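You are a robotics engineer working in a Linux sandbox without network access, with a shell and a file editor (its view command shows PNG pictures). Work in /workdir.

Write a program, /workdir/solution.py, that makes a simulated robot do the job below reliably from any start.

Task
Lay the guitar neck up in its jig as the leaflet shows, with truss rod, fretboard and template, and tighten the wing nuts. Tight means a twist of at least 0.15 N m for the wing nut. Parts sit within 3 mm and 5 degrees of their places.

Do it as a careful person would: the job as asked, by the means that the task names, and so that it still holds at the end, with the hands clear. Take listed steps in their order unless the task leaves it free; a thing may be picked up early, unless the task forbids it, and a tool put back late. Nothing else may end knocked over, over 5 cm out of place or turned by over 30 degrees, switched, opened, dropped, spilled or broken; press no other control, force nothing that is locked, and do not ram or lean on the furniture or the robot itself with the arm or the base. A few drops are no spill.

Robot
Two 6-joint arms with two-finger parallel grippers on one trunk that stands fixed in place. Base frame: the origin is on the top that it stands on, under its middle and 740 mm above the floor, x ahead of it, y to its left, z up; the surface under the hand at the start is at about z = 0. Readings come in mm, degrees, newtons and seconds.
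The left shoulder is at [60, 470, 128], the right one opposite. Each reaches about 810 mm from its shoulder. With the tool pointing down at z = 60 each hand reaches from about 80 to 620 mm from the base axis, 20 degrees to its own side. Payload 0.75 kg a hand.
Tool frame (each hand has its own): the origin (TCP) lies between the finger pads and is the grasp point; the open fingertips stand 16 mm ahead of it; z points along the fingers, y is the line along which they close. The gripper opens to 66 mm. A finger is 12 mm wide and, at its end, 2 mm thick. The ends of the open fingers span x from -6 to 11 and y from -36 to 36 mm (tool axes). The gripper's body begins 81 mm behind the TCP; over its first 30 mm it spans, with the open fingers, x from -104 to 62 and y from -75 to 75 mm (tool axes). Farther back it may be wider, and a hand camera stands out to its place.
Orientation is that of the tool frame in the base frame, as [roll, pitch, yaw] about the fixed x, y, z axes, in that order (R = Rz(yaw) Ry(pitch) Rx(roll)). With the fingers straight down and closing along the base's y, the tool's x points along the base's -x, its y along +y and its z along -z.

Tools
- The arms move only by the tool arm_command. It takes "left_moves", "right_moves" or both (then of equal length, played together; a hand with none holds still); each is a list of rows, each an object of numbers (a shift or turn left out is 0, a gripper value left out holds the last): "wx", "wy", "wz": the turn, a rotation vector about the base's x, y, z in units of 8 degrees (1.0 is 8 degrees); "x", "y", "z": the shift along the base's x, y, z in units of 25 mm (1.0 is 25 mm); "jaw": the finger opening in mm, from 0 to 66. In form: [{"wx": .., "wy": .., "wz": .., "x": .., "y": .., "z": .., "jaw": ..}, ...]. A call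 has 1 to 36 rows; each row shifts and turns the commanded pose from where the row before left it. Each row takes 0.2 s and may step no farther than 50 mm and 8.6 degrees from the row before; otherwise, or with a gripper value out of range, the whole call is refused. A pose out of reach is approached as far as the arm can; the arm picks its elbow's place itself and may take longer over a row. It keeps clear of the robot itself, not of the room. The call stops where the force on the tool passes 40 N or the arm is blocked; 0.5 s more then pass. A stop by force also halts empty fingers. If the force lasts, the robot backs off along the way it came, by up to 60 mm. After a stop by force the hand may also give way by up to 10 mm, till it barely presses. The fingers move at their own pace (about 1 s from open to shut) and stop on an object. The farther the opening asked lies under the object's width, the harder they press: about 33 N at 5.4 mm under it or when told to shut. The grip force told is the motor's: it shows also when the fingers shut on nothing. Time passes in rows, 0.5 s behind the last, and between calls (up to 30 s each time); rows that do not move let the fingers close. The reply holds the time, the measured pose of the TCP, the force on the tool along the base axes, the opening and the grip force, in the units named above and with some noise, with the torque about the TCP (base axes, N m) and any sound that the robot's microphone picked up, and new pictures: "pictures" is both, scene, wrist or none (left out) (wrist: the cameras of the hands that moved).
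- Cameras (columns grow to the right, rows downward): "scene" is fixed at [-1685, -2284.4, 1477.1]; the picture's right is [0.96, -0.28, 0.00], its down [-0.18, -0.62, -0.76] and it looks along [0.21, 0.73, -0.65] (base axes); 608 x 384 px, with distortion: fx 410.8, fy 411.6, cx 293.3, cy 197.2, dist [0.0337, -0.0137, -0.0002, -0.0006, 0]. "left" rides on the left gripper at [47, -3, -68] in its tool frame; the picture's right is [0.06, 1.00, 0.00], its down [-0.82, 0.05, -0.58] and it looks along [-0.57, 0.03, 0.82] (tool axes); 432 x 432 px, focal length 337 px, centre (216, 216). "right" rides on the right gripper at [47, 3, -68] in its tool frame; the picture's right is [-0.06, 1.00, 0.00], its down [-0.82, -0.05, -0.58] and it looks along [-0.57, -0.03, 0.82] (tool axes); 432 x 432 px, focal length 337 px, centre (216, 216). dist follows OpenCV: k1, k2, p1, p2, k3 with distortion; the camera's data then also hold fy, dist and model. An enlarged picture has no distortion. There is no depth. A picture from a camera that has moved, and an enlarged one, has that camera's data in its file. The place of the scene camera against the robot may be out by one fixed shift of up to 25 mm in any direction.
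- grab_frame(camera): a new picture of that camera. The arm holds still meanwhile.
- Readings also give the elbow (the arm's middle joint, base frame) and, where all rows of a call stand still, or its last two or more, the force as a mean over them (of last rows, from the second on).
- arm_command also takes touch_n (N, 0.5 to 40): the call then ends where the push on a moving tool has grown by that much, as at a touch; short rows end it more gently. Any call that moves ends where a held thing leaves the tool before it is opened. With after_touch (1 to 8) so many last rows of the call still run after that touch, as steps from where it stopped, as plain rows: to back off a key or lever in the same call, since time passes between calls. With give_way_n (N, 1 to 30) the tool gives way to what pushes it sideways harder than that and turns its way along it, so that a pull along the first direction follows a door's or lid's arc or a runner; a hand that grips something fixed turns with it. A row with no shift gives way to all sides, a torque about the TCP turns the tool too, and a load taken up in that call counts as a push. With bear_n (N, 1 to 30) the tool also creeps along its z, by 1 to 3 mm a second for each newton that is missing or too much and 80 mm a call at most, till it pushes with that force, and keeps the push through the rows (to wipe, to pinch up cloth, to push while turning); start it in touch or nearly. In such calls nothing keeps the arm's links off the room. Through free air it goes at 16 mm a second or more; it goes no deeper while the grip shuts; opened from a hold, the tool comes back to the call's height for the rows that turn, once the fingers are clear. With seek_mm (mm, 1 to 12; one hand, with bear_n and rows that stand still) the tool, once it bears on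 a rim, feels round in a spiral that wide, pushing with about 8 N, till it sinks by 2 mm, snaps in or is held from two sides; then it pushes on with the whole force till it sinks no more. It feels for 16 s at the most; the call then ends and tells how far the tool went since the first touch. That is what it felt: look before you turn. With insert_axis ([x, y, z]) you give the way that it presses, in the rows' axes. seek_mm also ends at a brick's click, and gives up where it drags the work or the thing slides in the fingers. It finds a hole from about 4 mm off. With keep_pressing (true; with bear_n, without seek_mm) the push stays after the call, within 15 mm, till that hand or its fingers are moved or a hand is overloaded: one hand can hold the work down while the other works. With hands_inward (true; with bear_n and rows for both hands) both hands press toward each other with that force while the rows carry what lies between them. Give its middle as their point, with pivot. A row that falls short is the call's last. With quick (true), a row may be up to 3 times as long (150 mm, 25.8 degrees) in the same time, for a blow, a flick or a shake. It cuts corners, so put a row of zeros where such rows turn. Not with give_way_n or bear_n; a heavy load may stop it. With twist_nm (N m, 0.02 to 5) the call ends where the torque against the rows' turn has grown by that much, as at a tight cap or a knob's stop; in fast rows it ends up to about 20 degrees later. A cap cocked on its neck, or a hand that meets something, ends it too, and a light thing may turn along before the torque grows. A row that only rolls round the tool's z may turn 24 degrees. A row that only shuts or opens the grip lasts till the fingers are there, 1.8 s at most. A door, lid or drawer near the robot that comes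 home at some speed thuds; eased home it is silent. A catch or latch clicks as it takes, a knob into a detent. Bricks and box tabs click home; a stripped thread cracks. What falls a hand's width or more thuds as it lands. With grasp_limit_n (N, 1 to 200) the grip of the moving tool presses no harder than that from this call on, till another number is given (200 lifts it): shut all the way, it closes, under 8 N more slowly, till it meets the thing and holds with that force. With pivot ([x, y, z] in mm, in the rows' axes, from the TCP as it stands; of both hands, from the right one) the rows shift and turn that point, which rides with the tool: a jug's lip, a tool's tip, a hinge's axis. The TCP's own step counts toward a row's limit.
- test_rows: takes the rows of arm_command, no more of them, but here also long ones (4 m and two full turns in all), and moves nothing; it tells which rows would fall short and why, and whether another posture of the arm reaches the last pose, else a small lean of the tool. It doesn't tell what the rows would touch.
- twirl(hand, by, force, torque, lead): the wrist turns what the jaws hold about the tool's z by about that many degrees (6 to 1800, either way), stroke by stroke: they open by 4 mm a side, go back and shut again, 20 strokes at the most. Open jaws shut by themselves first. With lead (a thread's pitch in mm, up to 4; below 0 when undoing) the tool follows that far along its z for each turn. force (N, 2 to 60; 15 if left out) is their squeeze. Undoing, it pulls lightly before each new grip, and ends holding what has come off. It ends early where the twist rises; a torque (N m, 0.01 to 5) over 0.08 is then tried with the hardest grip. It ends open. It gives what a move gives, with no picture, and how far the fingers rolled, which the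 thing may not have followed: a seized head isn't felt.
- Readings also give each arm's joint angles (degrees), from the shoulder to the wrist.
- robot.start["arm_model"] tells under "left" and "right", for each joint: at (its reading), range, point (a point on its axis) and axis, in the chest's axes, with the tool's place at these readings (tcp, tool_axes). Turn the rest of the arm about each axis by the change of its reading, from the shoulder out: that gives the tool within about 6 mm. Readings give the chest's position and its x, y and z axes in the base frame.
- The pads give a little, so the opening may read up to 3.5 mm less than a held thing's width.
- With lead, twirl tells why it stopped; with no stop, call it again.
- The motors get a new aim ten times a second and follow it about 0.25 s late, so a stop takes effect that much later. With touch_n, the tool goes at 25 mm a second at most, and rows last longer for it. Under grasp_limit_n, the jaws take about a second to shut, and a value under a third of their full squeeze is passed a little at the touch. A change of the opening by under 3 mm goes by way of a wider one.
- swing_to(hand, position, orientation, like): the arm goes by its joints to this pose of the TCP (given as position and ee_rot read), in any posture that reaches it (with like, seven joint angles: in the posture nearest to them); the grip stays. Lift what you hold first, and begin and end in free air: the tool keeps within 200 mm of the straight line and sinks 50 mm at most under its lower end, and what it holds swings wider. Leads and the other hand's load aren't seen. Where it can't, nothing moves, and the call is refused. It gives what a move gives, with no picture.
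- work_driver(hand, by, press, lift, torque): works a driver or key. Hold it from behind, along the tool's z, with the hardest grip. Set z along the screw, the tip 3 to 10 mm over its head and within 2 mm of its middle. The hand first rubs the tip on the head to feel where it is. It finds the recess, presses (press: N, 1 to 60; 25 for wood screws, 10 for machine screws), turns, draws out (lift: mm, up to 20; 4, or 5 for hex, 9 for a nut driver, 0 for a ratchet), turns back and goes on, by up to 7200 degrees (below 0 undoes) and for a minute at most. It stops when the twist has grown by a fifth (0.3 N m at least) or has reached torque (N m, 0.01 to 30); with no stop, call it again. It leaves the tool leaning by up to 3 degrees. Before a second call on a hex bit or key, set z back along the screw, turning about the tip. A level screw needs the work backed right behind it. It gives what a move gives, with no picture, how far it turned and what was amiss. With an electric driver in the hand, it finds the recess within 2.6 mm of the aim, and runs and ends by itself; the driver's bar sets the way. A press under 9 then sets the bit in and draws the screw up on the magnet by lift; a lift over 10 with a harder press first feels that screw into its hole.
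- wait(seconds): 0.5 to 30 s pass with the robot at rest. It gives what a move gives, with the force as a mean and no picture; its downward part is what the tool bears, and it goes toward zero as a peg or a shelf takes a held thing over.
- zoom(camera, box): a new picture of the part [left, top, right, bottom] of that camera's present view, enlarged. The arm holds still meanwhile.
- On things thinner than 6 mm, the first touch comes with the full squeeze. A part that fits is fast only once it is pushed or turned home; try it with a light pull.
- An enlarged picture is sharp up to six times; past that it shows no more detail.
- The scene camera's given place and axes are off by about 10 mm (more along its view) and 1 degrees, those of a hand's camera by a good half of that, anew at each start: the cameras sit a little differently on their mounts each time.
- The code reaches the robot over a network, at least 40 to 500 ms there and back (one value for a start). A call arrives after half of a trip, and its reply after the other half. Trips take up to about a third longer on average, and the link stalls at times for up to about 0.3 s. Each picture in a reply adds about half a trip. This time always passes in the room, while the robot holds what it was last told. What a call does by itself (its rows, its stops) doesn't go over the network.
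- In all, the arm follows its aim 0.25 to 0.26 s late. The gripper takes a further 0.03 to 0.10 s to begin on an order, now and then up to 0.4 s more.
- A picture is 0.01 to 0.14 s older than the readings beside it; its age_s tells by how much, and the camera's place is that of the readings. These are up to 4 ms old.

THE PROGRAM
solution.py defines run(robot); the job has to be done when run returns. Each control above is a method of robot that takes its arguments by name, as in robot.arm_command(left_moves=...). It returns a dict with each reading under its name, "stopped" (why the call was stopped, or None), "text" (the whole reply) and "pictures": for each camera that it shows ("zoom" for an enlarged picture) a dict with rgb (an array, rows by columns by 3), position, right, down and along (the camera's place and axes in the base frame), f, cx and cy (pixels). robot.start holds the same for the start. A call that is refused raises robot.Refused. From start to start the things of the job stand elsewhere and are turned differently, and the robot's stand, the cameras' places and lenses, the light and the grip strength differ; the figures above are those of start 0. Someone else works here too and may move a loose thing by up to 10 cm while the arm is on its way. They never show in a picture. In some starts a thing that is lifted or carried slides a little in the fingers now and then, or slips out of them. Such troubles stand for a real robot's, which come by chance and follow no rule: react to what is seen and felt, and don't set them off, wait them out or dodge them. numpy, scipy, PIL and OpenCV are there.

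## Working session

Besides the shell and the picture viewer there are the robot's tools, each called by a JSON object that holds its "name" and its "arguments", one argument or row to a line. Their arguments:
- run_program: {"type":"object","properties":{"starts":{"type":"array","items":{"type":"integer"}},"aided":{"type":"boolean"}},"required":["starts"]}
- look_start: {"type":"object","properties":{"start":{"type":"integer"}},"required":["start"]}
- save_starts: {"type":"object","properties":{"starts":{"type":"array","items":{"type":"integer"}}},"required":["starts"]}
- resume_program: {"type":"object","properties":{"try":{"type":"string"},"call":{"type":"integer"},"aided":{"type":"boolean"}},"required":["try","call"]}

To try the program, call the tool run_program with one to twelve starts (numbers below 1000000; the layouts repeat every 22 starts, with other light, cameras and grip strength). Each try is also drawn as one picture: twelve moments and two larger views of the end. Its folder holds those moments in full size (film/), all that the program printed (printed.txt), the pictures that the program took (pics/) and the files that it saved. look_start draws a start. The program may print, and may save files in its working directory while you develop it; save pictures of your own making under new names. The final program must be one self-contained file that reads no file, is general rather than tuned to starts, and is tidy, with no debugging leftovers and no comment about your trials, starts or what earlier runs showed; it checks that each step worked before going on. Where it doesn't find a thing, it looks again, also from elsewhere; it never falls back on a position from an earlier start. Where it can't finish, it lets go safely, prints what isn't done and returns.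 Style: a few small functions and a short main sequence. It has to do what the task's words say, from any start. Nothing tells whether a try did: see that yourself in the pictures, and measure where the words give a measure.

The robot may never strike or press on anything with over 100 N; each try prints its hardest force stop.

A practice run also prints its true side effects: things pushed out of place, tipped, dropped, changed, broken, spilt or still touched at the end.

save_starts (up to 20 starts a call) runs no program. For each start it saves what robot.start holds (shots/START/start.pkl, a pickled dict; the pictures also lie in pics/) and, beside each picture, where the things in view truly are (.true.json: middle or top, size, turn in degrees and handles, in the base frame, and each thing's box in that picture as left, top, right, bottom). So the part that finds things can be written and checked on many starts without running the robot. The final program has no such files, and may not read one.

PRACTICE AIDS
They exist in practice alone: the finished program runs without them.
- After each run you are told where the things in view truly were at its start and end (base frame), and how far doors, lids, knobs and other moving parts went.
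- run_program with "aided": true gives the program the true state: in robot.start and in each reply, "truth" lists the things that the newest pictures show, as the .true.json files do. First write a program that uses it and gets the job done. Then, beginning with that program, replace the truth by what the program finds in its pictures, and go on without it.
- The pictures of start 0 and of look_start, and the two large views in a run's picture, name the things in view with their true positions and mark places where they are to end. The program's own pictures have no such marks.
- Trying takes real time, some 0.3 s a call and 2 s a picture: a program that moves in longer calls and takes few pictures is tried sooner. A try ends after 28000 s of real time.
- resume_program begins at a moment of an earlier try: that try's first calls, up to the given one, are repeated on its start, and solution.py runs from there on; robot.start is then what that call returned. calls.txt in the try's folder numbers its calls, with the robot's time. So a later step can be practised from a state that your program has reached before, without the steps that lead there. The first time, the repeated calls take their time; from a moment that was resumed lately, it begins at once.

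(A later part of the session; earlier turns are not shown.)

```bash
cd /workdir; cat src/e_arm.py
```

```text
# ---------------------------------------------------------------- moving an arm

REACH = 600                                           # shoulder to wrist, with the elbow still a little bent
CLEAR = 150                                           # at this height a hand and its load clear all on the bench
RUN_UP = np.array([1.2, 2.2, 1.8, 1.5, -1.5, 2])      # degrees of travel that take up the friction of each joint
LAG = np.array([-.28, .25, .05, -.18, .15, -.27])     # usual degrees from aim to reading after such a run-up
BACKLASH = np.array([.55, 1.1, 1.3, .35, -.4, .5])    # how much more a joint trails when it goes the other way
FINGER_TIP, BODY = 16.5, np.array(list(product((-104, -20, 62), (-75, 0, 75), [-81])))
MAST = np.linspace([0, 0, 0], [0, 0, 400], 21)
SLIDE = spread([8, 1, 6], [1.5, 6, 1.5])              # how far a part may slide in the fingers, in the tool's axes
FREE_VIEW = 22                                        # degrees from the tool's z at which the fingers hide least


def row_between(start, end):
    twist = twist_to(end, start)
    return dict(zip(('x', 'y', 'z', 'wx', 'wy', 'wz'), np.r_[twist[:3] / 25, np.degrees(twist[3:]) / 8].tolist()))


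def gripper_corners(opening):
    """The tips and roots of the fingers and the gripper's body, in the tool's frame."""
    tips, roots = (product(xs, (-opening / 2 - thick, opening / 2 + thick), [z])
                   for xs, thick, z in (((-2.5, 6.5), 2, FINGER_TIP), ((-22, 30), 32, -41)))
    return np.array([*tips, *roots, *BODY])


class Arm:
    """An arm with its gripper and camera. It takes true poses; aim holds the joint angles told to the motors."""

    def __init__(self, robot, world, hand):
        self.robot, self.world, self.hand, self.chain = robot, world, hand, world.chains[hand]
        self.shoulder, self.aim, self.lag = self.chain.points[1], self.chain.home, LAG
        self.bench, self.hold, self.adrift = None, None, True
        self.clockwise = np.sign(self.chain.axes[5] @ self.chain.tool[:3, 2])
        tool = self.read(robot.start)
        self.camera_shift = robot.start['pictures'][hand]['position'] - (tool @ given_mount(hand))[:3, 3]

    @property
    def tool(self):
        return self.world[self.hand]

    @property
    def roll(self):
        """The wrist's turn, clockwise as seen from behind the fingers."""
        return self.world.joints[self.hand][5] * self.clockwise

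    @property
    def give(self):
        """By how many mm something holds the tool above its aim."""
        return (self.chain.forward(self.world.joints[self.hand] - self.lag)[0] - self.chain.forward(self.aim)[0])[2, 3]

    @property
    def is_up(self):
        return self.tool[2, 3] > CLEAR - 18

    @property
    def load(self):
        return next((part for part in self.world.parts() if self.world.parent[part] == self.hand), None)

    @property
    def holds(self):
        width = self.hold.width
        return max(width - 6, width / 3) < self.opening < min(width + 5, width * 1.3)

    def read(self, reply):
        tool = pose(reply[f'{self.hand}_position'], rot('xyz', reply[f'{self.hand}_ee_rot']))
        self.world.follow(self.hand, self.chain.inverse(tool, np.array(reply[f'{self.hand}_joint angles'])[JOINTS])[0])
        self.opening, self.push = reply[f'{self.hand}_width'], reply[f'{self.hand}_wrist_force'][2]
        self.stopped = reply.get('stopped') or ('out of reach' if 'out of reach' in reply.get('text', '') else None)
        return tool

    def arrive(self, reply, aim=None):
        """Takes the reply to a move. Tells whether the move got to its aim."""
        self.read(reply)
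        self.aim = aim
        if self.stopped or aim is None:
            self.aim, self.adrift = self.world.joints[self.hand] - self.lag, True
        if self.load and not self.holds:
            raise Slipped('slips from the fingers')
        return not self.stopped

    def wrist(self, T):
        return apply(T, [0, 0, -200]) - self.shoulder

    def joints_for(self, T, seed=None):
        """The aim for a pose; at the very end of its reach the tool leans a little."""
        stretch = norm(self.wrist(T))
        axis = np.cross(T[:3, 2], self.wrist(T) / stretch)
        T = moved(T, np.r_[0, 0, 0, axis / (axis @ axis + 1e-6) * max(0, stretch - REACH) / 200])
        return self.chain.inverse(T, seed)[0] - self.world.offsets(self.hand) - self.lag

    def strain(self, T, opening=66, wound=False):
        """How awkward a pose is; infinite where it is out of reach or meets the arm's base, the mast or the bench.
        A wound wrist is ready for a long clockwise turn."""
        stretch, corners = norm(self.wrist(T)), apply(T, gripper_corners(opening))
        mast = apply(inv(T), MAST)
        room = np.r_[norm(corners[:, :2] - self.shoulder[:2], axis=1) - np.where(corners[:, 2] < 108, 108, 72),
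                     norm(corners[:, :2], axis=1).min() - 60, corners[-len(BODY):, 2].min() - 6,
                     norm(mast - np.clip(mast, BODY.min(0) - [0, 0, 30], BODY.max(0)), axis=1).min() - 32]
        if stretch > REACH + 5 or room.min() < 0:
            return np.inf
        roll = (self.chain.guess(T)[5] + 180) % 360 - 180
        winding = abs(roll + 130 * self.clockwise) if wound else max(0, abs(roll) - 110)
        return np.interp(stretch, [520, 590, 605], [0, 2, 8]) + np.maximum(0, 20 - room).sum() / 2.5 + winding / 20

    def reaches(self, T, opening=66):
        q, miss = self.chain.inverse(T)
        return self.strain(T, opening) < np.inf and miss < .1 and abs(q[5]) < 163 and 15 < q[4] < 120

    def clears_base(self, T, opening):
        """Asks the robot whether the hand, at that opening, can come down to a pose close by the arm's own base."""
        inward = self.shoulder[:2] - T[:2, 3]
        if norm(inward) > 170:
            return True
        if abs(self.opening - opening) > 2:
            self.set_jaw(opening)
        T = flat(*2 * inward / norm(inward), 0) @ T
        over, *down = (self.joints_for(X) for X in (self.overhead(T), raised(T, 14), T))
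        rows = self.rows([*np.linspace(self.aim, over, 8)[1:], down[0] - RUN_UP, *down])
        return 'fall short' not in self.robot.test_rows(**rows)['text']

    def overhead(self, T):
        """The pose lifted clear of the bench, and drawn toward the shoulder if it would be out of reach."""
        T = raised(T, max(0, CLEAR - T[2, 3]))
        wrist = self.wrist(T)
        return flat(*wrist[:2] * min(0, np.sqrt((REACH - 4) ** 2 - wrist[2] ** 2) / norm(wrist[:2]) - 1), 0) @ T

    def rows_to(self, start, end, step, turn):
        """How many rows lie between two aims, at that many mm and degrees a row."""
        twist = twist_to(self.chain.forward(end)[0], self.chain.forward(start)[0])
        return max(norm(twist[:3]) / step, np.degrees(norm(twist[3:])) / turn) + 1e-6

    def rows(self, aims, jaw=None):
        poses = [self.chain.forward(q)[0] for q in [self.aim, *aims]]
        rows = [row_between(*pair) for pair in zip(poses, poses[1:])]
        if jaw is not None:
            rows[0]['jaw'] = jaw
        return {f'{self.hand}_moves': rows}

    def send(self, aims, jaw=None, **options):
        """Plays a row for each aim, or more where one would be too long. Tells whether all of them ran."""
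        turn = 24 if options.get('quick') else 8.4
        aims = np.vstack([np.linspace(a, b, 2 + int(max(self.rows_to(a, b, 48, turn), abs(b - a)[5] / 24)))[1:]
                          for a, b in zip([self.aim, *aims], aims)])
        return all(self.arrive(self.robot.arm_command(**self.rows(batch, jaw), **options), batch[-1])
                   for batch in np.array_split(aims, -(-len(aims) // 36)))

    def glide(self, path, step=45, turn=8, **options):
        """Eases along a path of aims, by at most step mm and turn degrees a row."""
        path = np.vstack([self.aim] + [np.linspace(a, b, 2 + int(abs(b - a).max() / 3))[1:]
                                       for a, b in zip([self.aim, *path], path)])
        length = np.cumsum([0] + [self.rows_to(a, b, step, turn) for a, b in zip(path, path[1:])])
        count = np.arange(1, int(length[-1] + 1.7) + 2)
        marks = np.cumsum(np.minimum(np.minimum(count, count[::-1]), 2.5))
        marks *= length[-1] / marks[-1]
        return self.send(np.transpose([np.interp(marks, length, joint) for joint in path.T]), **options)

    def straight(self, start, end, seed):
        """Aims along the straight line between two poses, with each joint's backlash taken up."""
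        twist, aims = twist_to(end, start), [seed]
        for share in np.linspace(0, 1, 2 + int(norm(twist[:3]) / 20)):
            aims.append(self.joints_for(moved(start, twist * share), aims[-1]))
        against = np.clip(.5 - 2.5 * np.gradient(aims[1:], axis=0) * np.sign(RUN_UP), 0, 1)
        return list(aims[1:] - BACKLASH * against)

    def shift(self, T, **options):
        return self.glide(self.straight(self.tool, T, self.aim), **options)

    def lift(self, height):
        return self.shift(raised(self.tool, height), step=12)

    def nudged(self, distance, way=(0, 0, -1)):
        return self.chain.inverse(pose(np.multiply(way, distance)) @ self.chain.forward(self.aim)[0], self.aim)[0]

    def lower(self, depth, step=5):
        """Lowers the aim, wherever the tool is; what stops the tool is pressed the harder."""
        return self.glide([self.nudged(bit) for bit in np.linspace(0, depth, 2 + int(abs(depth) / 10))[1:]], step=step)

    def bear_down(self, gap):
        """Lowers the tool by about gap, till something bears it. Tells whether something does."""
        for depth in (gap + 3, 3, 3):
            if not self.lower(depth) or self.give > 2:
                return True
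        return False

    def seek(self):
        """Bears down and feels round till the held part sinks in as far as it goes."""
        rows = {f'{self.hand}_moves': [{'z': 0}] * 2}
        self.arrive(self.robot.arm_command(**rows, bear_n=6, seek_mm=4, insert_axis=[0, 0, -1]))

    def swing(self, T):
        """Goes quickly to a pose in free air."""
        q = self.joints_for(T)
        aim = self.chain.forward(q)[0]
        angles = Rotation.from_matrix(aim[:3, :3]).as_euler('xyz', degrees=True)
        try:
            reply = self.robot.swing_to(hand=self.hand, position=aim[:3, 3].tolist(), orientation=angles.tolist(),
                                        like=np.insert(q, 2, 0).tolist())
        except self.robot.Refused:
            return self.glide([q])
        self.adrift = False
        return self.arrive(reply, q)

    def rise(self):
        return self.is_up or self.shift(self.overhead(self.tool))

    def travel(self, T):
        """Up, over and down to a pose."""
        return self.rise() and self.swing(self.overhead(T)) and (T[2, 3] > CLEAR - 1 or self.shift(T))

    def settle(self, T, tolerance, radius=0, tries=4):
        """Comes to a pose by the same run-up again and again, until all within radius of the tool is that near."""
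        if self.adrift:
            self.swing(self.tool)
        for attempt in range(tries):
            q = self.joints_for(T, self.aim)
            if not self.send([q - RUN_UP * share for share in (1, 1, .66, .33, 0)]):
                return False
            change = (self.world.joints[self.hand] - q - self.lag) * max(.5, 1 - .3 * attempt)
            self.lag = np.clip(self.lag + change, LAG - 1.5, LAG + 1.5)
            miss = twist_to(T, self.tool)
            if np.hypot(norm(miss[:2]), miss[5] * radius) < tolerance:
                break
        return True

    def set_jaw(self, opening):
        """A stop by force halts the fingers too; then they are told once more."""
        return self.send([self.aim] * 2, jaw=opening) or self.send([self.aim] * 2, jaw=opening)

    def viewpoint(self, point, distance, slant=4, avoid=None):
        """A pose from which the camera sees a point, if it can at that slant, with the tool well away from avoid."""
        yaw = np.degrees(np.arctan2(*(point - self.shoulder)[1::-1]))
        ways = product(range(4, 65, 6), range(-60, 61, 30), (0, 50, 100))
        for slant, swerve, back in sorted(ways, key=lambda way: abs(way[0] - slant) + abs(way[1]) / 2 + way[2] / 3):
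            turn = rot('yz', [FREE_VIEW - slant, yaw + swerve]) @ DOWN[:3, :3]
            sight, nearest = turn @ rot('y', -FREE_VIEW)[:, 2], point - turn @ given_mount(self.hand)[:3, 3]
            T = pose(nearest - sight * max(distance + back, (nearest[2] - CLEAR) / sight[2]), turn)
            if (avoid is None or norm(T[:2, 3] - avoid[:2]) > 260) and self.reaches(T):
                return T

    def park(self):
        spot = flat(270, 400 * SIDE[self.hand], 220) @ DOWN
        if norm(self.tool[:3, 3] - spot[:3, 3]) > 30:
            self.travel(spot)

    def shoot(self, point=None, radius=0):
        """A picture's data; with a radius, an enlarged picture of what lies that near the point."""
        if not radius:
            return self.robot.grab_frame(camera=self.hand)['pictures'][self.hand]
        whole = self.robot.start['pictures'][self.hand]
        seen, size = apply(inv(self.world[self.hand, 'camera']), point), len(whole['rgb'])
        half = int(np.clip(radius * whole['f'] / seen[2], size / 12, size / 2))
        centre = np.int32(np.clip(seen[:2] / seen[2] * whole['f'] + size / 2, half, size - half))
        return self.robot.zoom(camera=self.hand, box=np.r_[centre - half, centre + half].tolist())['pictures']['zoom']

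    def develop(self, data):
        axes = Rotation.from_matrix(np.transpose([data['right'], data['down'], data['along']])).as_matrix()
        tool = pose(data['position'] - self.camera_shift, axes) @ inv(given_mount(self.hand))
        joints = self.chain.inverse(tool, self.world.joints[self.hand])[0]
        return Picture(data, self.hand, joints, self.opening, self.bench)

    def look(self, point=None, radius=0):
        return self.develop(self.shoot(point, radius))

    def inspect(self, part, doubt, zoom=0, point=(0, 0, 0)):
        """Looks at a part, enlarged round a point of it, that may have moved by about doubt; if it does not match well,
        allows for much more. Tells whether it shows."""
        world = self.world
        picture = self.look(apply(world[part], point), zoom)
        if kind_of(part) == 'nut':
            return world.see_nut(picture, part, doubt)
        world.loosen(part, doubt)
        before, share = world.snapshot(), world.see(picture)[part] or 0
        if share < SURE + .15:
            after = world.snapshot()
            world.restore(before)
            world.loosen(part, SLIDE if world.parent[part] in SIDE else 4 * doubt)
            if (world.see(picture)[part] or 0) > max(SURE, share + .2):
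                return True
            world.restore(after)
        return share > GOOD
```

```bash
cd /workdir; cat src/h_place.py
```

```text
# ---------------------------------------------------------------- putting a part in its place

# depth: from the first touch down to the place; fall: how far above it the fingers have to let go;
# near: by how much it may stop short of that; blind: whether the held part hides what it has to fit on
Seat = namedtuple('Seat', 'base pose depth spins fall near blind', defaults=([0], 0, 2, False))
# The neck's direction, and where its middle has to be then to pass the mast and the left arm's base.
TURNING = np.array([(-90, 240, 20), (-55, 220, 30), (-30, 190, 110), (0, 185, 190), (25, 195, 260), (37, 245, 305),
                    (45, 270, 295), (55, 290, 220), (90, 285, 140)])


def turning_path(arm, start, end):
    """Aims that carry the neck round, end for end."""
    aims, last, side = [arm.joints_for(start)], arm.joints_for(end), SIDE[arm.hand]
    way = np.sign(yaw_of(arm.chain.forward((aims[0] + last) / 2)[0] @ inv(start)))
    for direction in np.linspace(-90, 90, 25) * way:
        T = flat(0, 0, 0, direction - 90 * way) @ end
        x, y = (np.interp(direction * side, TURNING[:, 0], column) for column in TURNING.T[1:])
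        T[:2, 3] = x, y * side
        aims.append(arm.joints_for(T, aims[-1]))
    return aims + [last]


def holding(world, part, T):
    """The tool's pose that puts the held part at T."""
    return T @ inv(world.value[part])


def recheck(arm, part, shift, turn, zoom=0):
    """Looks how a part sits in the fingers."""
    return arm.inspect(part, spread([shift, shift / 4, shift], [turn / 3, turn, turn / 3]), zoom)


def bring(world, arm, part, T):
    """Carries the held part to a pose. A long part goes slowly and is kept level."""
    if RADIUS[kind_of(part)] < 100:
        return arm.travel(holding(world, part, T))
    recheck(arm, part, 1.5, 2)
    now = world[part]
    level = pose(now[:3, 3], rot('z', yaw_of(now) - yaw_of(T)) @ T[:3, :3])
    start, over = (arm.overhead(holding(world, part, X)) for X in (level, T))
    path = arm.straight(arm.tool, start, arm.aim)
    path += turning_path(arm, start, over) if now[:3, 0] @ T[:3, 0] < 0 else [arm.joints_for(over)]
    if not arm.glide(path, step=25, turn=5):
        return False
    recheck(arm, part, 1.5, 2)
    return arm.shift(holding(world, part, T), step=25, turn=5)


def watch_end(world, arms, arm, part):
    """Brings the free hand's camera over the near end of a long part, or beside the tip of a pin.
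    Gives that arm, if it gets there, and the part's point that it sees."""
    helper, radius = next(other for other in arms if other is not arm), RADIUS[kind_of(part)]
    end = min(([max(radius - 20, 0) * way, 0, 0] for way in (1, -1)),
              key=lambda end: norm(apply(world[part], end) - helper.shoulder))
    if radius > 100 or part in PINS:
        view = helper.viewpoint(apply(world[part], end), *(300, 4) if radius else (410, 58), avoid=arm.tool[:3, 3])
        if view is not None and helper.travel(view):
            world.see(helper.look(), [other for other in world.parts() if other != part and other not in NUTS])
            return helper, end
    return None, end


def insert(world, arm, part, seat, feel):
    """Lowers the held part into its seat bit by bit; with feel, it feels round where it stops short.
    Tells whether it is in."""
    def height():
        return (world[part] - world[seat.base] @ seat.pose)[2, 3] - seat.fall

    aimed = height()
    while height() > 1.5:
        goal = max(min(height(), seat.depth - seat.fall + 1) - 6, -3)
        if not arm.lower(aimed - goal, step=3):
            return False
        aimed, reached = goal, height()
        if reached > goal + 4.5:
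            if reached < seat.near or not feel:
                return reached < seat.near
            arm.seek()
            aimed = height()
            if aimed > reached - 1.5 or aimed < 3:
                return aimed < max(seat.near, 3)
    return True


def line_up(world, arms, arm, part, seat):
    """Brings the held part just over its seat."""
    radius = RADIUS[kind_of(part)]
    if seat.base == 'neck':
        world.loosen('neck', spread([.5, .5, .1], [.03, .02, .1]))
    recheck(arm, part, 1.5, 2)
    helper, end = watch_end(world, arms, arm, part)

    def come_over(gap, doubt, tolerance):
        if helper and radius:
            helper.inspect(part, spread([2.5, .2, doubt], [.1, .3, .1]), 80, end)
        elif helper:
            helper.inspect(part, spread([.3, .1, .3], [.1, 1, .1]), 60)
        T = raised(world[seat.base] @ seat.pose, seat.depth + gap)
        return arm.settle(holding(world, part, T), tolerance, radius, tries=5)

    come_over(7, 1.5, 2)
    recheck(arm, part, .3, .2)
    if part in BARS + NUTS:
        recheck(arm, part, .2, .2, zoom=32 + radius)
    return come_over(3, .5, .45)


def is_seated(world, arm, part, seat):
    """Looks from the side whether a part lies in its seat."""
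    kind, seen = kind_of(part), False
    corners, radius = SHAPES[kind].edges[:, :3], RADIUS[kind]
    world.put(part, seat.pose, spread([1, .6, 3], [1, .8, .2] if radius else 5), seat.base)
    for slant, distance in ((40, 170), (22, 200), (52, 230)):
        view = arm.viewpoint(world[part][:3, 3], distance + radius / 2, slant)
        if view is not None and arm.travel(view):
            seen |= arm.inspect(part, spread([.5, .3, 1], [.2, .2, .1]), zoom=60 * (radius == 0))
        if seen and abs(apply(world.value[part], corners) - apply(seat.pose, corners)).max() < 5:
            world.assume(part, seat.base, seat.pose, spread([1, 1, .2], [.2, .05, 1]))
            return True
    return False


def middle_spots(world, part):
    """Places for a part on the bench between the arms, as far as can be from the other things. A part that has
    fallen over may be let go nearly upright, or else be laid down again the way it lies."""
    others, radius = world.edges(part)[:, :2], RADIUS[kind_of(part)]

    def room(spot):
        return norm(np.maximum(abs(others - spot) - [0, radius * (radius > 100)], 0), axis=1).min()

    x, y = max(product(range(170, 250, 15), range(-80, 81, 20)),
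               key=lambda spot: min(room(spot), 95) - norm(np.subtract(spot, (225, 0))) / 6)
    spots = [flat(x, y, 0, yaw) for yaw in ((90, 270) if radius > 100 else range(0, 360, 30))]
    if not has_fallen(world, part):
        return spots
    beds = spots
    if part == 'rod':
        home = world.homes.get(part, [footing(part, world[part])])[0]
        beds = [home @ flat(0, 0, 0, 180 * (home[:3, 0] @ world[part][:3, 0] < 0))]
    return (spots + [spot @ way for spot in spots for way in LEANING[kind_of(part)]]
            + [bed @ rest_of(part, world[part]) for bed in beds])


def put_down(world, arm, part, place):
    """Lays the held part on the bench or on its rest."""
    expect(bring(world, arm, part, raised(place, 40)), 'cannot be set down')
    recheck(arm, part, 1.5, 2)
    arm.settle(holding(world, part, raised(place, 11)), 3)
    arm.bear_down(world[part][2, 3] - place[2, 3])
    let_go(world, arm)
    rest = np.eye(4) if abs(place[2, 2]) > .72 else rest_of(part, place)
    lies, bed = world[part] @ inv(rest), place @ inv(rest)
    floor = bed[2, 3] * (tilt_of(bed) < 3)
    world.put(part, flat(*lies[:2, 3], floor, yaw_of(lies)) @ rest, spread([1, 1, .1 + floor / 8], [.03, .03, 1]))


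def free_hand(world, arm):
    """Lays down what a hand still holds, a long part where it was taken from, and draws the hand clear."""
    if part := arm.load:
        with suppress(Slipped):
            arm.set_jaw(0)
        arm.hold = arm.hold._replace(width=max(arm.opening, 3))
        places = [home for home in world.homes[part] if RADIUS[kind_of(part)] > 100 and tilt_of(home) < 3]
        places += middle_spots(world, part)
        with suppress(Mishap):
            if arm.holds and arm.lift(45):
                put_down(world, arm, part, max(places, key=lambda place: arm.reaches(holding(world, part, place))))
    if arm.load or arm.opening < 60 or not arm.is_up:
        let_go(world, arm)


def persist(step, world, arms, part, seat):
    """Runs a step with a part till it works. After each mishap it frees the hands and finds the part again."""
    for tries_left in reversed(range(7)):
        try:
            return step(world, arms, part, seat)
        except Mishap as mishap:
            if not tries_left:
                raise Trouble(f'{part} {mishap}') from None
            for arm in arms:
                free_hand(world, arm)
            find_again(world, arms, container(world, part))


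def preview(world, arms, seat):
    """Looks at a seat with an empty hand, since the neck may have shifted between its stops."""
    if arm := go_look(arms, (world[seat.base] @ seat.pose)[:3, 3], 230):
        world.loosen('board', spread([.5, .3, 0], 0))
        arm.inspect(seat.base, spread([1, .7, .1], [.03, .02, .15]))


def pick_for(world, arms, part, seat):
    """Picks a part up for its seat, by way of the bench's middle if it has fallen over or no arm reaches both.
    Gives the plan, and the seat as the part is turned."""
    for _ in range(4):
        if seat.blind:
            preview(world, arms, seat)
        seats = [seat._replace(pose=seat.pose @ flat(0, 0, 0, spin)) for spin in seat.spins]
        targets = [world[seat.base] @ turned.pose for turned in seats]
        if not has_fallen(world, part) and (way := fetch(world, arms, part, targets, part in NUTS)):
            return way, next(turned for turned, target in zip(seats, targets) if target is way.target)
        way = fetch(world, arms, part, middle_spots(world, part))
        expect(way, 'is out of reach')
        put_down(world, way.arm, part, way.target)
        expect(is_there(world, way.arm, part, 2, 3), 'does not stay where it is put')
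    raise Mishap('is out of reach')


def lower_into(world, arms, way, part, seat):
    """Carries the held part to its seat and tries a few times to get it in. If it slips out just over the seat,
    it may have fallen in."""
    arm = way.arm
    try:
        expect(bring(world, arm, part, raised(world[seat.base] @ seat.pose, seat.depth + 25)), 'cannot be carried')
        for attempt in range(4):
            expect(RADIUS[kind_of(part)] < 100 or tilt_of(way.grip @ world.value[part]) < 7, 'tips in the fingers')
            if line_up(world, arms, arm, part, seat) and insert(world, arm, part, seat, feel=attempt % 2):
                return
            arm.lift(25)
        raise Mishap('does not go in')
    except Slipped:
        if (abs(world[part] - world[seat.base] @ seat.pose)[:3, 3] > [8, 8, seat.depth + 40]).any():
            raise


def put_in(world, arms, part, seat):
    """Puts a part in its seat and lets go. Gives the arm that did it, and the seat as the part is turned."""
    way, seat = pick_for(world, arms, part, seat)
    lower_into(world, arms, way, part, seat)
    let_go(world, way.arm)
    return way.arm, seat


def fit_in(world, arms, part, seat):
    arm, seat = put_in(world, arms, part, seat)
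    expect(is_seated(world, arm, part, seat), 'does not lie right')


def rub(world, arms, rod):
    """Presses the shut fingers on the rod and draws it a little toward the heel."""
    way = picks(world, arms, rod, False)[0][1]
    arm, tool = way.arm, raised(world[rod] @ way.grip, way.hold.top - way.hold.height)
    clear_the_way(arms, arm)
    arm.set_jaw(0)
    if arm.travel(raised(tool, 20)) and arm.settle(raised(tool, 8), .8) and arm.bear_down(8):
        arm.glide([arm.nudged(-20, world[rod][:3, 0])], step=2)
    arm.lift(45)
    arm.set_jaw(66)


def rub_in(world, arms, rod, seat):
    """Sees whether the rod lies in its slot. Where an end has caught on the rim, it rubs the rod in."""
    for tries_left in reversed(range(4)):
        if is_seated(world, call_arm(arms, world[rod][:3, 3]), rod, seat):
            return True
        _, aside, above = (world.value[rod] - seat.pose)[:3, 3]
        if not tries_left or abs(aside) > 2 or above < 2:
            return False
        rub(world, arms, rod)


def fit_rod(world, arms, rod, seat):
    """Drops the rod into its slot, unless it has fallen in already."""
    if (abs(apply(inv(world[seat.base] @ seat.pose) @ world[rod], [(-200, 0, 4), (200, 0, 4)])[:, 1]) < 12).all():
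        if rub_in(world, arms, rod, seat):
            return
        find_again(world, arms, rod)
    put_in(world, arms, rod, seat)
    expect(rub_in(world, arms, rod, seat), 'does not lie right')
```

```bash
cd /workdir; cat src/g_take.py src/i_nuts.py src/j_main.py
```

```text
# ---------------------------------------------------------------- taking a part

LEAFLET = 210       # the hands keep from going farther than this past the jig, where the leaflet leans
# Where the fingertips go on a part, how far they may slide or be skewed, and the part's width and top there.
Hold = namedtuple('Hold', 'x y height yaw slide skew width opening top')
HOLDS = dict(
    neck=[Hold(26, 0, 3, 0, 0, 0, 51.3, 66, NECK_THICK)], rod=[Hold(0, 0, 4.5, 0, 0, 0, 5.8, 24, 9)],
    board=[Hold(0, 0, .8, 0, 0, 0, 49.5, 66, BOARD_THICK)], template=[Hold(0, 1.5, .8, 4, 0, 0, 54, 66, BOARD_THICK)],
    bar=[Hold(0, 0, 4, 90, 16, 0, 24, 42, BAR_THICK)], pin=[Hold(0, 0, 17, 0, 0, 0, 6, 24, PIN_LENGTH)],
    nut=[Hold(0, 0, 0, 0, 0, 20, 14.2, 28, 18), Hold(0, 0, 10, 90, 0, 5, 34, 44, 18),
         Hold(13, 0, 10, 0, 0, 0, 3.5, 15, 18), Hold(-13, 0, 10, 0, 0, 0, 3.5, 15, 18)])
FALLEN_HOLDS = dict(nut=Hold(0, -2.5, 0, 90, 0, 0, 33, 46, 16), pin=Hold(0, -2.5, 0, 90, 0, 0, 6, 24, 6),
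                    rod=Hold(0, 0, 1.5, 0, 20, 0, 9, 20, 12), bar=Hold(0, 0, 13, 90, 16, 0, 16, 32, 24))
Plan = namedtuple('Plan', 'arm hold grip leaning target')


def has_fallen(world, part):
    return tilt_of(rest_of(part, world[part])) > 0


def grips(world, part, upright):
    """Ways to hold a part: cost, the hold, the tool's pose against the part, and that pose leaning to reach farther.
    A rod that lies on its side on its rests may be held by its edges, so that it can be rolled upright."""
    kind, rest = kind_of(part), rest_of(part, world[part])
    holds, spins, tilts, leans, rolls = HOLDS[kind], (0, 180), range(-30, 31, 10), [0], [0]
    if has_fallen(world, part):
        holds, tilts = [] if upright else [FALLEN_HOLDS[kind]], tilts if RADIUS[kind] else range(-45, 46, 5)
        if kind == 'rod' and abs(footing(part, world[part])[2, 3] - REST_TOP) < 6:
            rolls = (0, -35, 35)
    elif upright:
        holds, tilts = holds[:1], [0]
    elif kind == 'pin':
        spins = range(0, 360, 30)
    elif kind == 'nut':
        tilts = range(-40, 41, 10)
    if kind == 'bar' or holds is HOLDS['nut']:
        leans = (0, -6, 6, -12, 12)
    for rank, hold in enumerate(holds):
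        slides, skews = np.unique(np.linspace(-hold.slide, hold.slide, 5)), {-hold.skew, 0, hold.skew}
        steep = (-20, 20, -28, 28) * (hold in HOLDS['nut'][2:])
        for slide, skew, spin, tilt, lean, roll in product(slides, skews, spins, tilts, (*leans, *steep), rolls):
            place = flat(hold.x, hold.y, hold.height + abs(tilt) / 18, hold.yaw) @ flat(slide, 0, 0, spin + skew)
            place = place @ pose([0, 0, 3], rot('x', roll))
            tool, leaning = (place @ pose([0, 0, 0], rot('xy', [angle, tilt])) @ DOWN @ flat(-1, 0, 3 - FINGER_TIP)
                             for angle in (0, lean))
            cost = 8 * min(rank, 2) + abs(slide) / 10 + abs(skew) / 5 + abs(tilt) / 5 + abs(lean) / 1.5
            yield cost, hold, inv(rest) @ tool, inv(rest) @ raised(leaning, abs(lean) / 5 * (hold.height < 10))


def crowding(way, tool, others, picking=True):
    """How near the open gripper comes to the edges of other parts; infinite if it cannot get there. When it picks,
    none of them may lie between the fingers either."""
    points = apply(inv(tool), others[others[:, 2] > apply(tool, [0, 0, FINGER_TIP])[2] + 1])
    gripper = finger_shape(way.hold.opening)
    gripper.solid(BODY[:, :2], -111, -81)
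    if picking:
        gripper.solid(rectangle(2, 0, 9, way.hold.opening), 0, FINGER_TIP)
    gap = min((points @ planes[:, :3].T + planes[:, 3]).max(1).min(initial=5) for planes in gripper.solids)
    arm, opening = way.arm, way.hold.opening
    return 3 * (5 - gap) if gap > 1.5 and arm.reaches(tool, opening) and arm.clears_base(tool, opening) else np.inf


def picks(world, arms, part, upright):
    """The ways to pick a part up, with their costs, cheapest first. Ways that have failed cost more."""
    ways, source, leaflet = [], world[part], world['jig'][0, 3] + LEAFLET
    for arm, (cost, hold, grip, leaning) in product(arms, grips(world, part, upright)):
        tool = source @ leaning
        cost += max(arm.strain(raised(tool, height), hold.opening) for height in (0, 45))
        cost += max(0, (apply(tool, BODY) @ [1, 0, -.36]).max() - leaflet) / 15
        cost += 10 * sum((abs(twist_to(tool, miss)) < spread(10, 8)).all() for miss in world.misses)
        ways.append((cost, Plan(arm, hold, grip, leaning, None)))
    return sorted(ways, key=lambda option: option[0])


def plan(world, arms, part, targets, upright=False):
    """The easiest way for one arm to bring a part to one of the targets, or None."""
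    best, least, others = None, np.inf, world.edges(part)
    for cost, way in picks(world, arms, part, upright):
        if cost >= least:
            break
        cost += crowding(way, world[part] @ way.leaning, others)
        for target in targets if cost < least else []:
            tool = target @ way.grip
            total = cost + way.arm.strain(raised(tool, 12 if upright else 30), wound=upright)
            total += 70 * (1 - target[2, 2] ** 2)
            if total < least and (total := total + crowding(way, tool, others, False)) < least:
                best, least = way._replace(target=target), total
    for arm in arms:
        if arm.opening < 60:
            arm.set_jaw(66)
    return best


def container(world, part):
    return 'block' if world.parent[part] == 'block' else part


def is_there(world, arm, part, shift, turn):
    """Looks whether a part lies about where it should, and learns just where."""
    part = container(world, part)
    return arm.inspect(part, spread([shift, shift, .1], [.05, .05, turn]), zoom=70 * (RADIUS[kind_of(part)] == 0))


def make_sure(world, way, part, shift, turn):
    """Looks for a part that is about to be picked. If it does not show, the next try had better come another way."""
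    if not is_there(world, way.arm, part, shift, turn):
        world.misses.append(world[part] @ way.leaning)
        raise Mishap('is not where it was')


def let_go(world, arm):
    """Opens the fingers and draws the hand up and away, a finger that lies under the part first back."""
    if arm.load:
        world.attach(arm.load, None)
    arm.set_jaw(max(arm.hold.opening, min(round(arm.opening), 66)))
    if abs(arm.tool[2, 1]) > .3:
        arm.shift(arm.tool @ flat(0, 0, -25), step=12)
    arm.lift(45)
    arm.shift(arm.overhead(arm.tool), jaw=66)


def close_in(world, way, part):
    """Brings the open fingers down round a part. Where they go right down to the bench, its touch tells their height,
    and a look whether the part lies between them."""
    arm, hold = way.arm, way.hold
    for _ in range(3):
        tool, floor = world[part] @ way.leaning, footing(part, world[part])[2, 3]
        if not arm.settle(raised(tool, hold.top - hold.height + 5), .8, min(RADIUS[kind_of(part)], 60)):
            return False
        if hold.height:
            arm.lower(arm.tool[2, 3] - tool[2, 3] - .4)
            return True
        touches = arm.bear_down(arm.tool[2, 3] - tool[2, 3])
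        gap = apply(arm.tool, gripper_corners(arm.opening))[:, 2].min() - floor
        if touches and gap < 6 and floor < 3:
            world.assume(arm.hand, None, raised(arm.tool, -gap - floor), spread([99, 99, .3], 99))
        if arm.give > 2.5 or arm.push > 15:
            arm.lower(1.5 * (arm.push < 15) - arm.give)
        if is_there(world, arm, part, 1, 1) and gap < 6 and abs((inv(arm.tool) @ world[part] @ way.leaning)[0, 3]) < 2:
            return True
        arm.lift(hold.top + 5)
    return False


def off_the_bases(world, arms, part):
    """The shift that takes a part out from under the arms' shoulders."""
    outline = apply(world[part], SHAPES[kind_of(part)].edges[:, :3])[:, :2]
    nearest = min((point - arm.shoulder[:2] for arm in arms for point in outline), key=norm)
    return flat(*nearest * max(0, 128 / norm(nearest) - 1), 0)


def take(world, arms, way, part):
    """Grips a part and lifts it a little."""
    arm, kind = way.arm, kind_of(part)
    if way.hold.opening < 66:
        arm.set_jaw(way.hold.opening)
    arm.shift(raised(world[part] @ way.leaning, 40), jaw=way.hold.opening)
    make_sure(world, way, part, 1.5, 1)
    world.misses.append(world[part] @ way.leaning)
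    if way.hold in HOLDS['pin'] and world[part][2, 3] < 3:
        on_bench = way._replace(hold=way.hold._replace(height=0), leaning=raised(way.leaning, -way.hold.height))
        if close_in(world, on_bench, part):
            arm.lift(PIN_LENGTH + 10)
    expect(close_in(world, way, part), 'is hard to get at')
    aside, home = off_the_bases(world, arms, part), world[part]
    world.attach(part, arm.hand)
    with suppress(Slipped):
        arm.set_jaw(0)
    if not arm.holds:
        world.attach(part, 'block' if part in PINS and part not in world.homes else None)
        raise Mishap('cannot be gripped')
    world.misses.pop()
    world.homes.setdefault(part, []).append(aside @ home)
    shift, turn = dict(template=(1, 8), nut=(.4, 8)).get(kind, (.4, .4))
    world.loosen(part, spread([2 if kind == 'template' else .5, 4, .5], [8, 1.5, 4]))
    world.assume(part, arm.hand, inv(way.grip), spread([99, shift, 99], [.8, 99, turn]))
    if aside[:2, 3].any():
        arm.shift(raised(aside @ arm.tool, 12), step=12)
    arm.lift(45)


def fetch(world, arms, part, targets, upright=False):
    """Picks a part up so that it can be brought to one of the targets. Gives the plan, or None if there is none."""
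    for _ in range(4):
        way, planned = plan(world, arms, part, targets, upright), world[part]
        if way is None:
            return None
        clear_the_way(arms, way.arm)
        way.arm.hold, tool = way.hold, planned @ way.leaning
        way.arm.travel(way.arm.overhead(tool @ flat(0, 0, (CLEAR - tool[2, 3]) / tool[2, 2])))
        make_sure(world, way, part, 3, 2)
        has_room = crowding(way, world[part] @ way.leaning, world.edges(part)) < np.inf
        if has_room and (abs(twist_to(world[part], planned)) < spread(12, 12)).all():
            break
    take(world, arms, way, part)
    return way
# ---------------------------------------------------------------- screwing the nuts down

CLAMP_HEIGHT = JIG_TOP + NECK_THICK + BOARD_THICK
NUT_DOWN, THREAD_TOP, PITCH = CLAMP_HEIGHT + BAR_THICK, STUD_TOP - 6.5, 1
STROKE_END = 155            # the wrist's roll at which each stroke ends
SNUG, TIGHT = .2, .3        # N m


def rolled(arm, aim, roll):
    return np.r_[aim[:5], roll * arm.clockwise]


def nut_grip(world, nut):
    """The tool's pose on the hub of a nut that sits on its stud, with the fingertips well clear of the bar."""
    height = world.value[nut][2, 3]
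    return raised(world[nut], max(2.5, NUT_DOWN + 5 - height)) @ DOWN @ flat(0, 0, -FINGER_TIP)


def turn_nut(world, arm, nut, torque, step=24):
    """Shuts the fingers and turns the nut clockwise, pressing it on while it is high. Tells whether the twist rose."""
    start, press = arm.roll, 3 * (world.value[nut][2, 3] > THREAD_TOP - 1.5)
    end = rolled(arm, arm.nudged(press), STROKE_END)
    aims = np.linspace(arm.aim, end, 2 + int((STROKE_END - start) / step))
    if press:
        aims[1:, :5] = end[:5]
    arm.send(aims[:36], jaw=0, quick=True, twist_nm=torque)
    angle = arm.roll - start
    world.value[nut] = world.value[nut] @ flat(0, 0, -angle / 360 * PITCH, -angle)
    return 'torque' in (arm.stopped or '')


def wind_back(world, arm, nut):
    """Opens the fingers, turns the wrist back clear of the wings and comes down round the hub again."""
    if arm.adrift:
        arm.set_jaw(54)
        arm.lift(20)
    q = arm.joints_for(nut_grip(world, nut), arm.aim)
    q = rolled(arm, q, (q[5] * arm.clockwise + 160) % 180 - 160)
    arm.send([arm.aim, rolled(arm, q - RUN_UP, arm.roll), q - RUN_UP], jaw=54, quick=True)
    tool = nut_grip(world, nut)
    arm.settle(min((tool, tool @ flat(0, 0, 0, 180)), key=lambda T: abs(yaw_of(inv(arm.tool) @ T))), 1.5, tries=3)


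def sits_on_stud(world, arm, nut):
    """Looks how high a nut sits on its stud and how it is turned, if need be from higher up and from other sides."""
    if arm.opening < 50:
        arm.set_jaw(54)
    for look, roll in enumerate(arm.roll - np.copysign([0, 60, 120], arm.roll)):
        if look:
            over = arm.joints_for(raised(nut_grip(world, nut), 30), arm.aim)
            arm.glide([rolled(arm, over, arm.roll), rolled(arm, over, roll)], step=12)
        if arm.inspect(nut, spread([.1, .1, 2], [.05, .05, 1]), zoom=50):
            return True
    return False


def screw_down(world, arm, nut, gap):
    """Turns a nut stroke by stroke till it should be gap over the bar. Tells whether the twist rose before that."""
    while world.value[nut][2, 3] > NUT_DOWN + gap:
        wind_back(world, arm, nut)
        if turn_nut(world, arm, nut, SNUG):
            return True
        if not arm.holds:
            break
    return False


def start_nut(world, arms, nut, seat):
    """Puts a nut on its stud and runs it down till it nearly touches the bar. Gives the arm that did it."""
    way, seat = pick_for(world, arms, nut, seat)
    lower_into(world, arms, way, nut, seat)
    arm, yaw = way.arm, yaw_of(inv(world['jig'] @ seat.pose) @ world[nut])
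    world.put(nut, seat.pose @ flat(0, 0, 0, yaw), spread([.2, .2, .5], [.3, .3, 2]), 'jig')
    if arm.holds:
        turn_nut(world, arm, nut, SNUG)
    else:
        expect(sits_on_stud(world, arm, nut), 'slips from the fingers')
    for _ in range(5):
        screw_down(world, arm, nut, 1.5)
        expect(sits_on_stud(world, arm, nut), 'falls off its stud')
        if world.value[nut][2, 3] < NUT_DOWN + 2:
            break
    let_go(world, arm)
    return arm


def tighten(world, arms, arm, nut):
    """Tightens a nut. Tells whether it lies on the bar and a slow turn from a fresh grip has met the twist."""
    clear_the_way(arms, arm)
    arm.hold, tight = HOLDS['nut'][0], False
    arm.travel(min((raised(nut_grip(world, nut), 30) @ flat(0, 0, 0, spin) for spin in (0, 180)), key=arm.strain))
    for _ in range(5):
        if sits_on_stud(world, arm, nut) and screw_down(world, arm, nut, -3) and sits_on_stud(world, arm, nut):
            wind_back(world, arm, nut)
            resists = turn_nut(world, arm, nut, TIGHT, step=2) and arm.holds
            if tight := resists and sits_on_stud(world, arm, nut) and world.value[nut][2, 3] < NUT_DOWN + 3:
                break
    let_go(world, arm)
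    return tight
# ---------------------------------------------------------------- the job

ANY_WAY = range(0, 360, 30)
NECK_SEAT = Seat('jig', flat(NECK_X, 0, JIG_TOP), 10)
ROD_SEAT = Seat('neck', flat(-94.2, 0, NECK_THICK - 9.8), 9.8, fall=5.8, near=3.2)
PIN_SEATS = [Seat('neck', flat(x, y, NECK_THICK - 10.5), 10.5, ANY_WAY) for x, y in PIN_HOLES]
BOARD_SEAT = Seat('neck', flat(BOARD_X, 0, NECK_THICK), 16, near=5)
TEMPLATE_SEAT = Seat('neck', flat(TEMPLATE_X, 0, HEAD_THICK), 10, near=4, blind=True)
BAR_SEATS = [Seat('jig', flat(x, 0, CLAMP_HEIGHT), STUD_TOP - CLAMP_HEIGHT, [0, 180]) for x, _ in STUDS[::2]]
NUT_SEATS = [Seat('jig', flat(x, y, THREAD_TOP), STUD_TOP - THREAD_TOP, ANY_WAY, near=4) for x, y in STUDS]


def in_turn(world, arms, parts, seats):
    """Pairs each seat with the nearest of the like parts that are left, if can be one that a single arm can bring."""
    parts = list(parts)
    for seat in seats:
        place = world[seat.base] @ seat.pose
        targets = [place @ flat(0, 0, 0, spin) for spin in seat.spins]
        parts.sort(key=lambda part: (plan(world, arms, part, targets, part in NUTS) is None,
                                     norm(world[part][:2, 3] - place[:2, 3])))
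        yield parts.pop(0), seat


def fit_each(world, arms, pairs):
    for part, seat in pairs:
        persist(fit_in, world, arms, part, seat)


def fit_nuts(world, arms):
    """Runs all four nuts down before it tightens any, the highest first, so that the bars stay level."""
    started = {nut: persist(start_nut, world, arms, nut, seat) for nut, seat in in_turn(world, arms, NUTS, NUT_SEATS)}
    order = sorted(started, key=lambda nut: -world.value[nut][2, 3])
    if loose := [nut for nut in order if not tighten(world, arms, started[nut], nut)]:
        raise Trouble(f'not tight: {", ".join(loose)}')


STEPS = {
    'finding the parts': find_all,
    'neck': lambda world, arms: persist(fit_in, world, arms, 'neck', NECK_SEAT),
    'truss rod': lambda world, arms: persist(fit_rod, world, arms, 'rod', ROD_SEAT),
    'pins': lambda world, arms: fit_each(world, arms, zip(PINS, PIN_SEATS)),
    'fretboard': lambda world, arms: persist(fit_in, world, arms, 'board', BOARD_SEAT),
    'template': lambda world, arms: persist(fit_in, world, arms, 'template', TEMPLATE_SEAT),
    'clamp bars': lambda world, arms: fit_each(world, arms, in_turn(world, arms, BARS, BAR_SEATS)),
    'wing nuts': fit_nuts}


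def run(robot):
    chains = {hand: Chain(robot.start, hand) for hand in SIDE}
    world = World(chains, {hand: chains[hand].home for hand in SIDE})
    arms, left_to_do = [Arm(robot, world, hand) for hand in SIDE], list(STEPS)
    try:
        for name, step in STEPS.items():
            step(world, arms)
            left_to_do.remove(name)
    except (Trouble, robot.Refused) as trouble:
        print(f'Stopped: {trouble}. Not done: {", ".join(left_to_do)}.')
    for arm in arms:
        free_hand(world, arm)
        arm.park()
```

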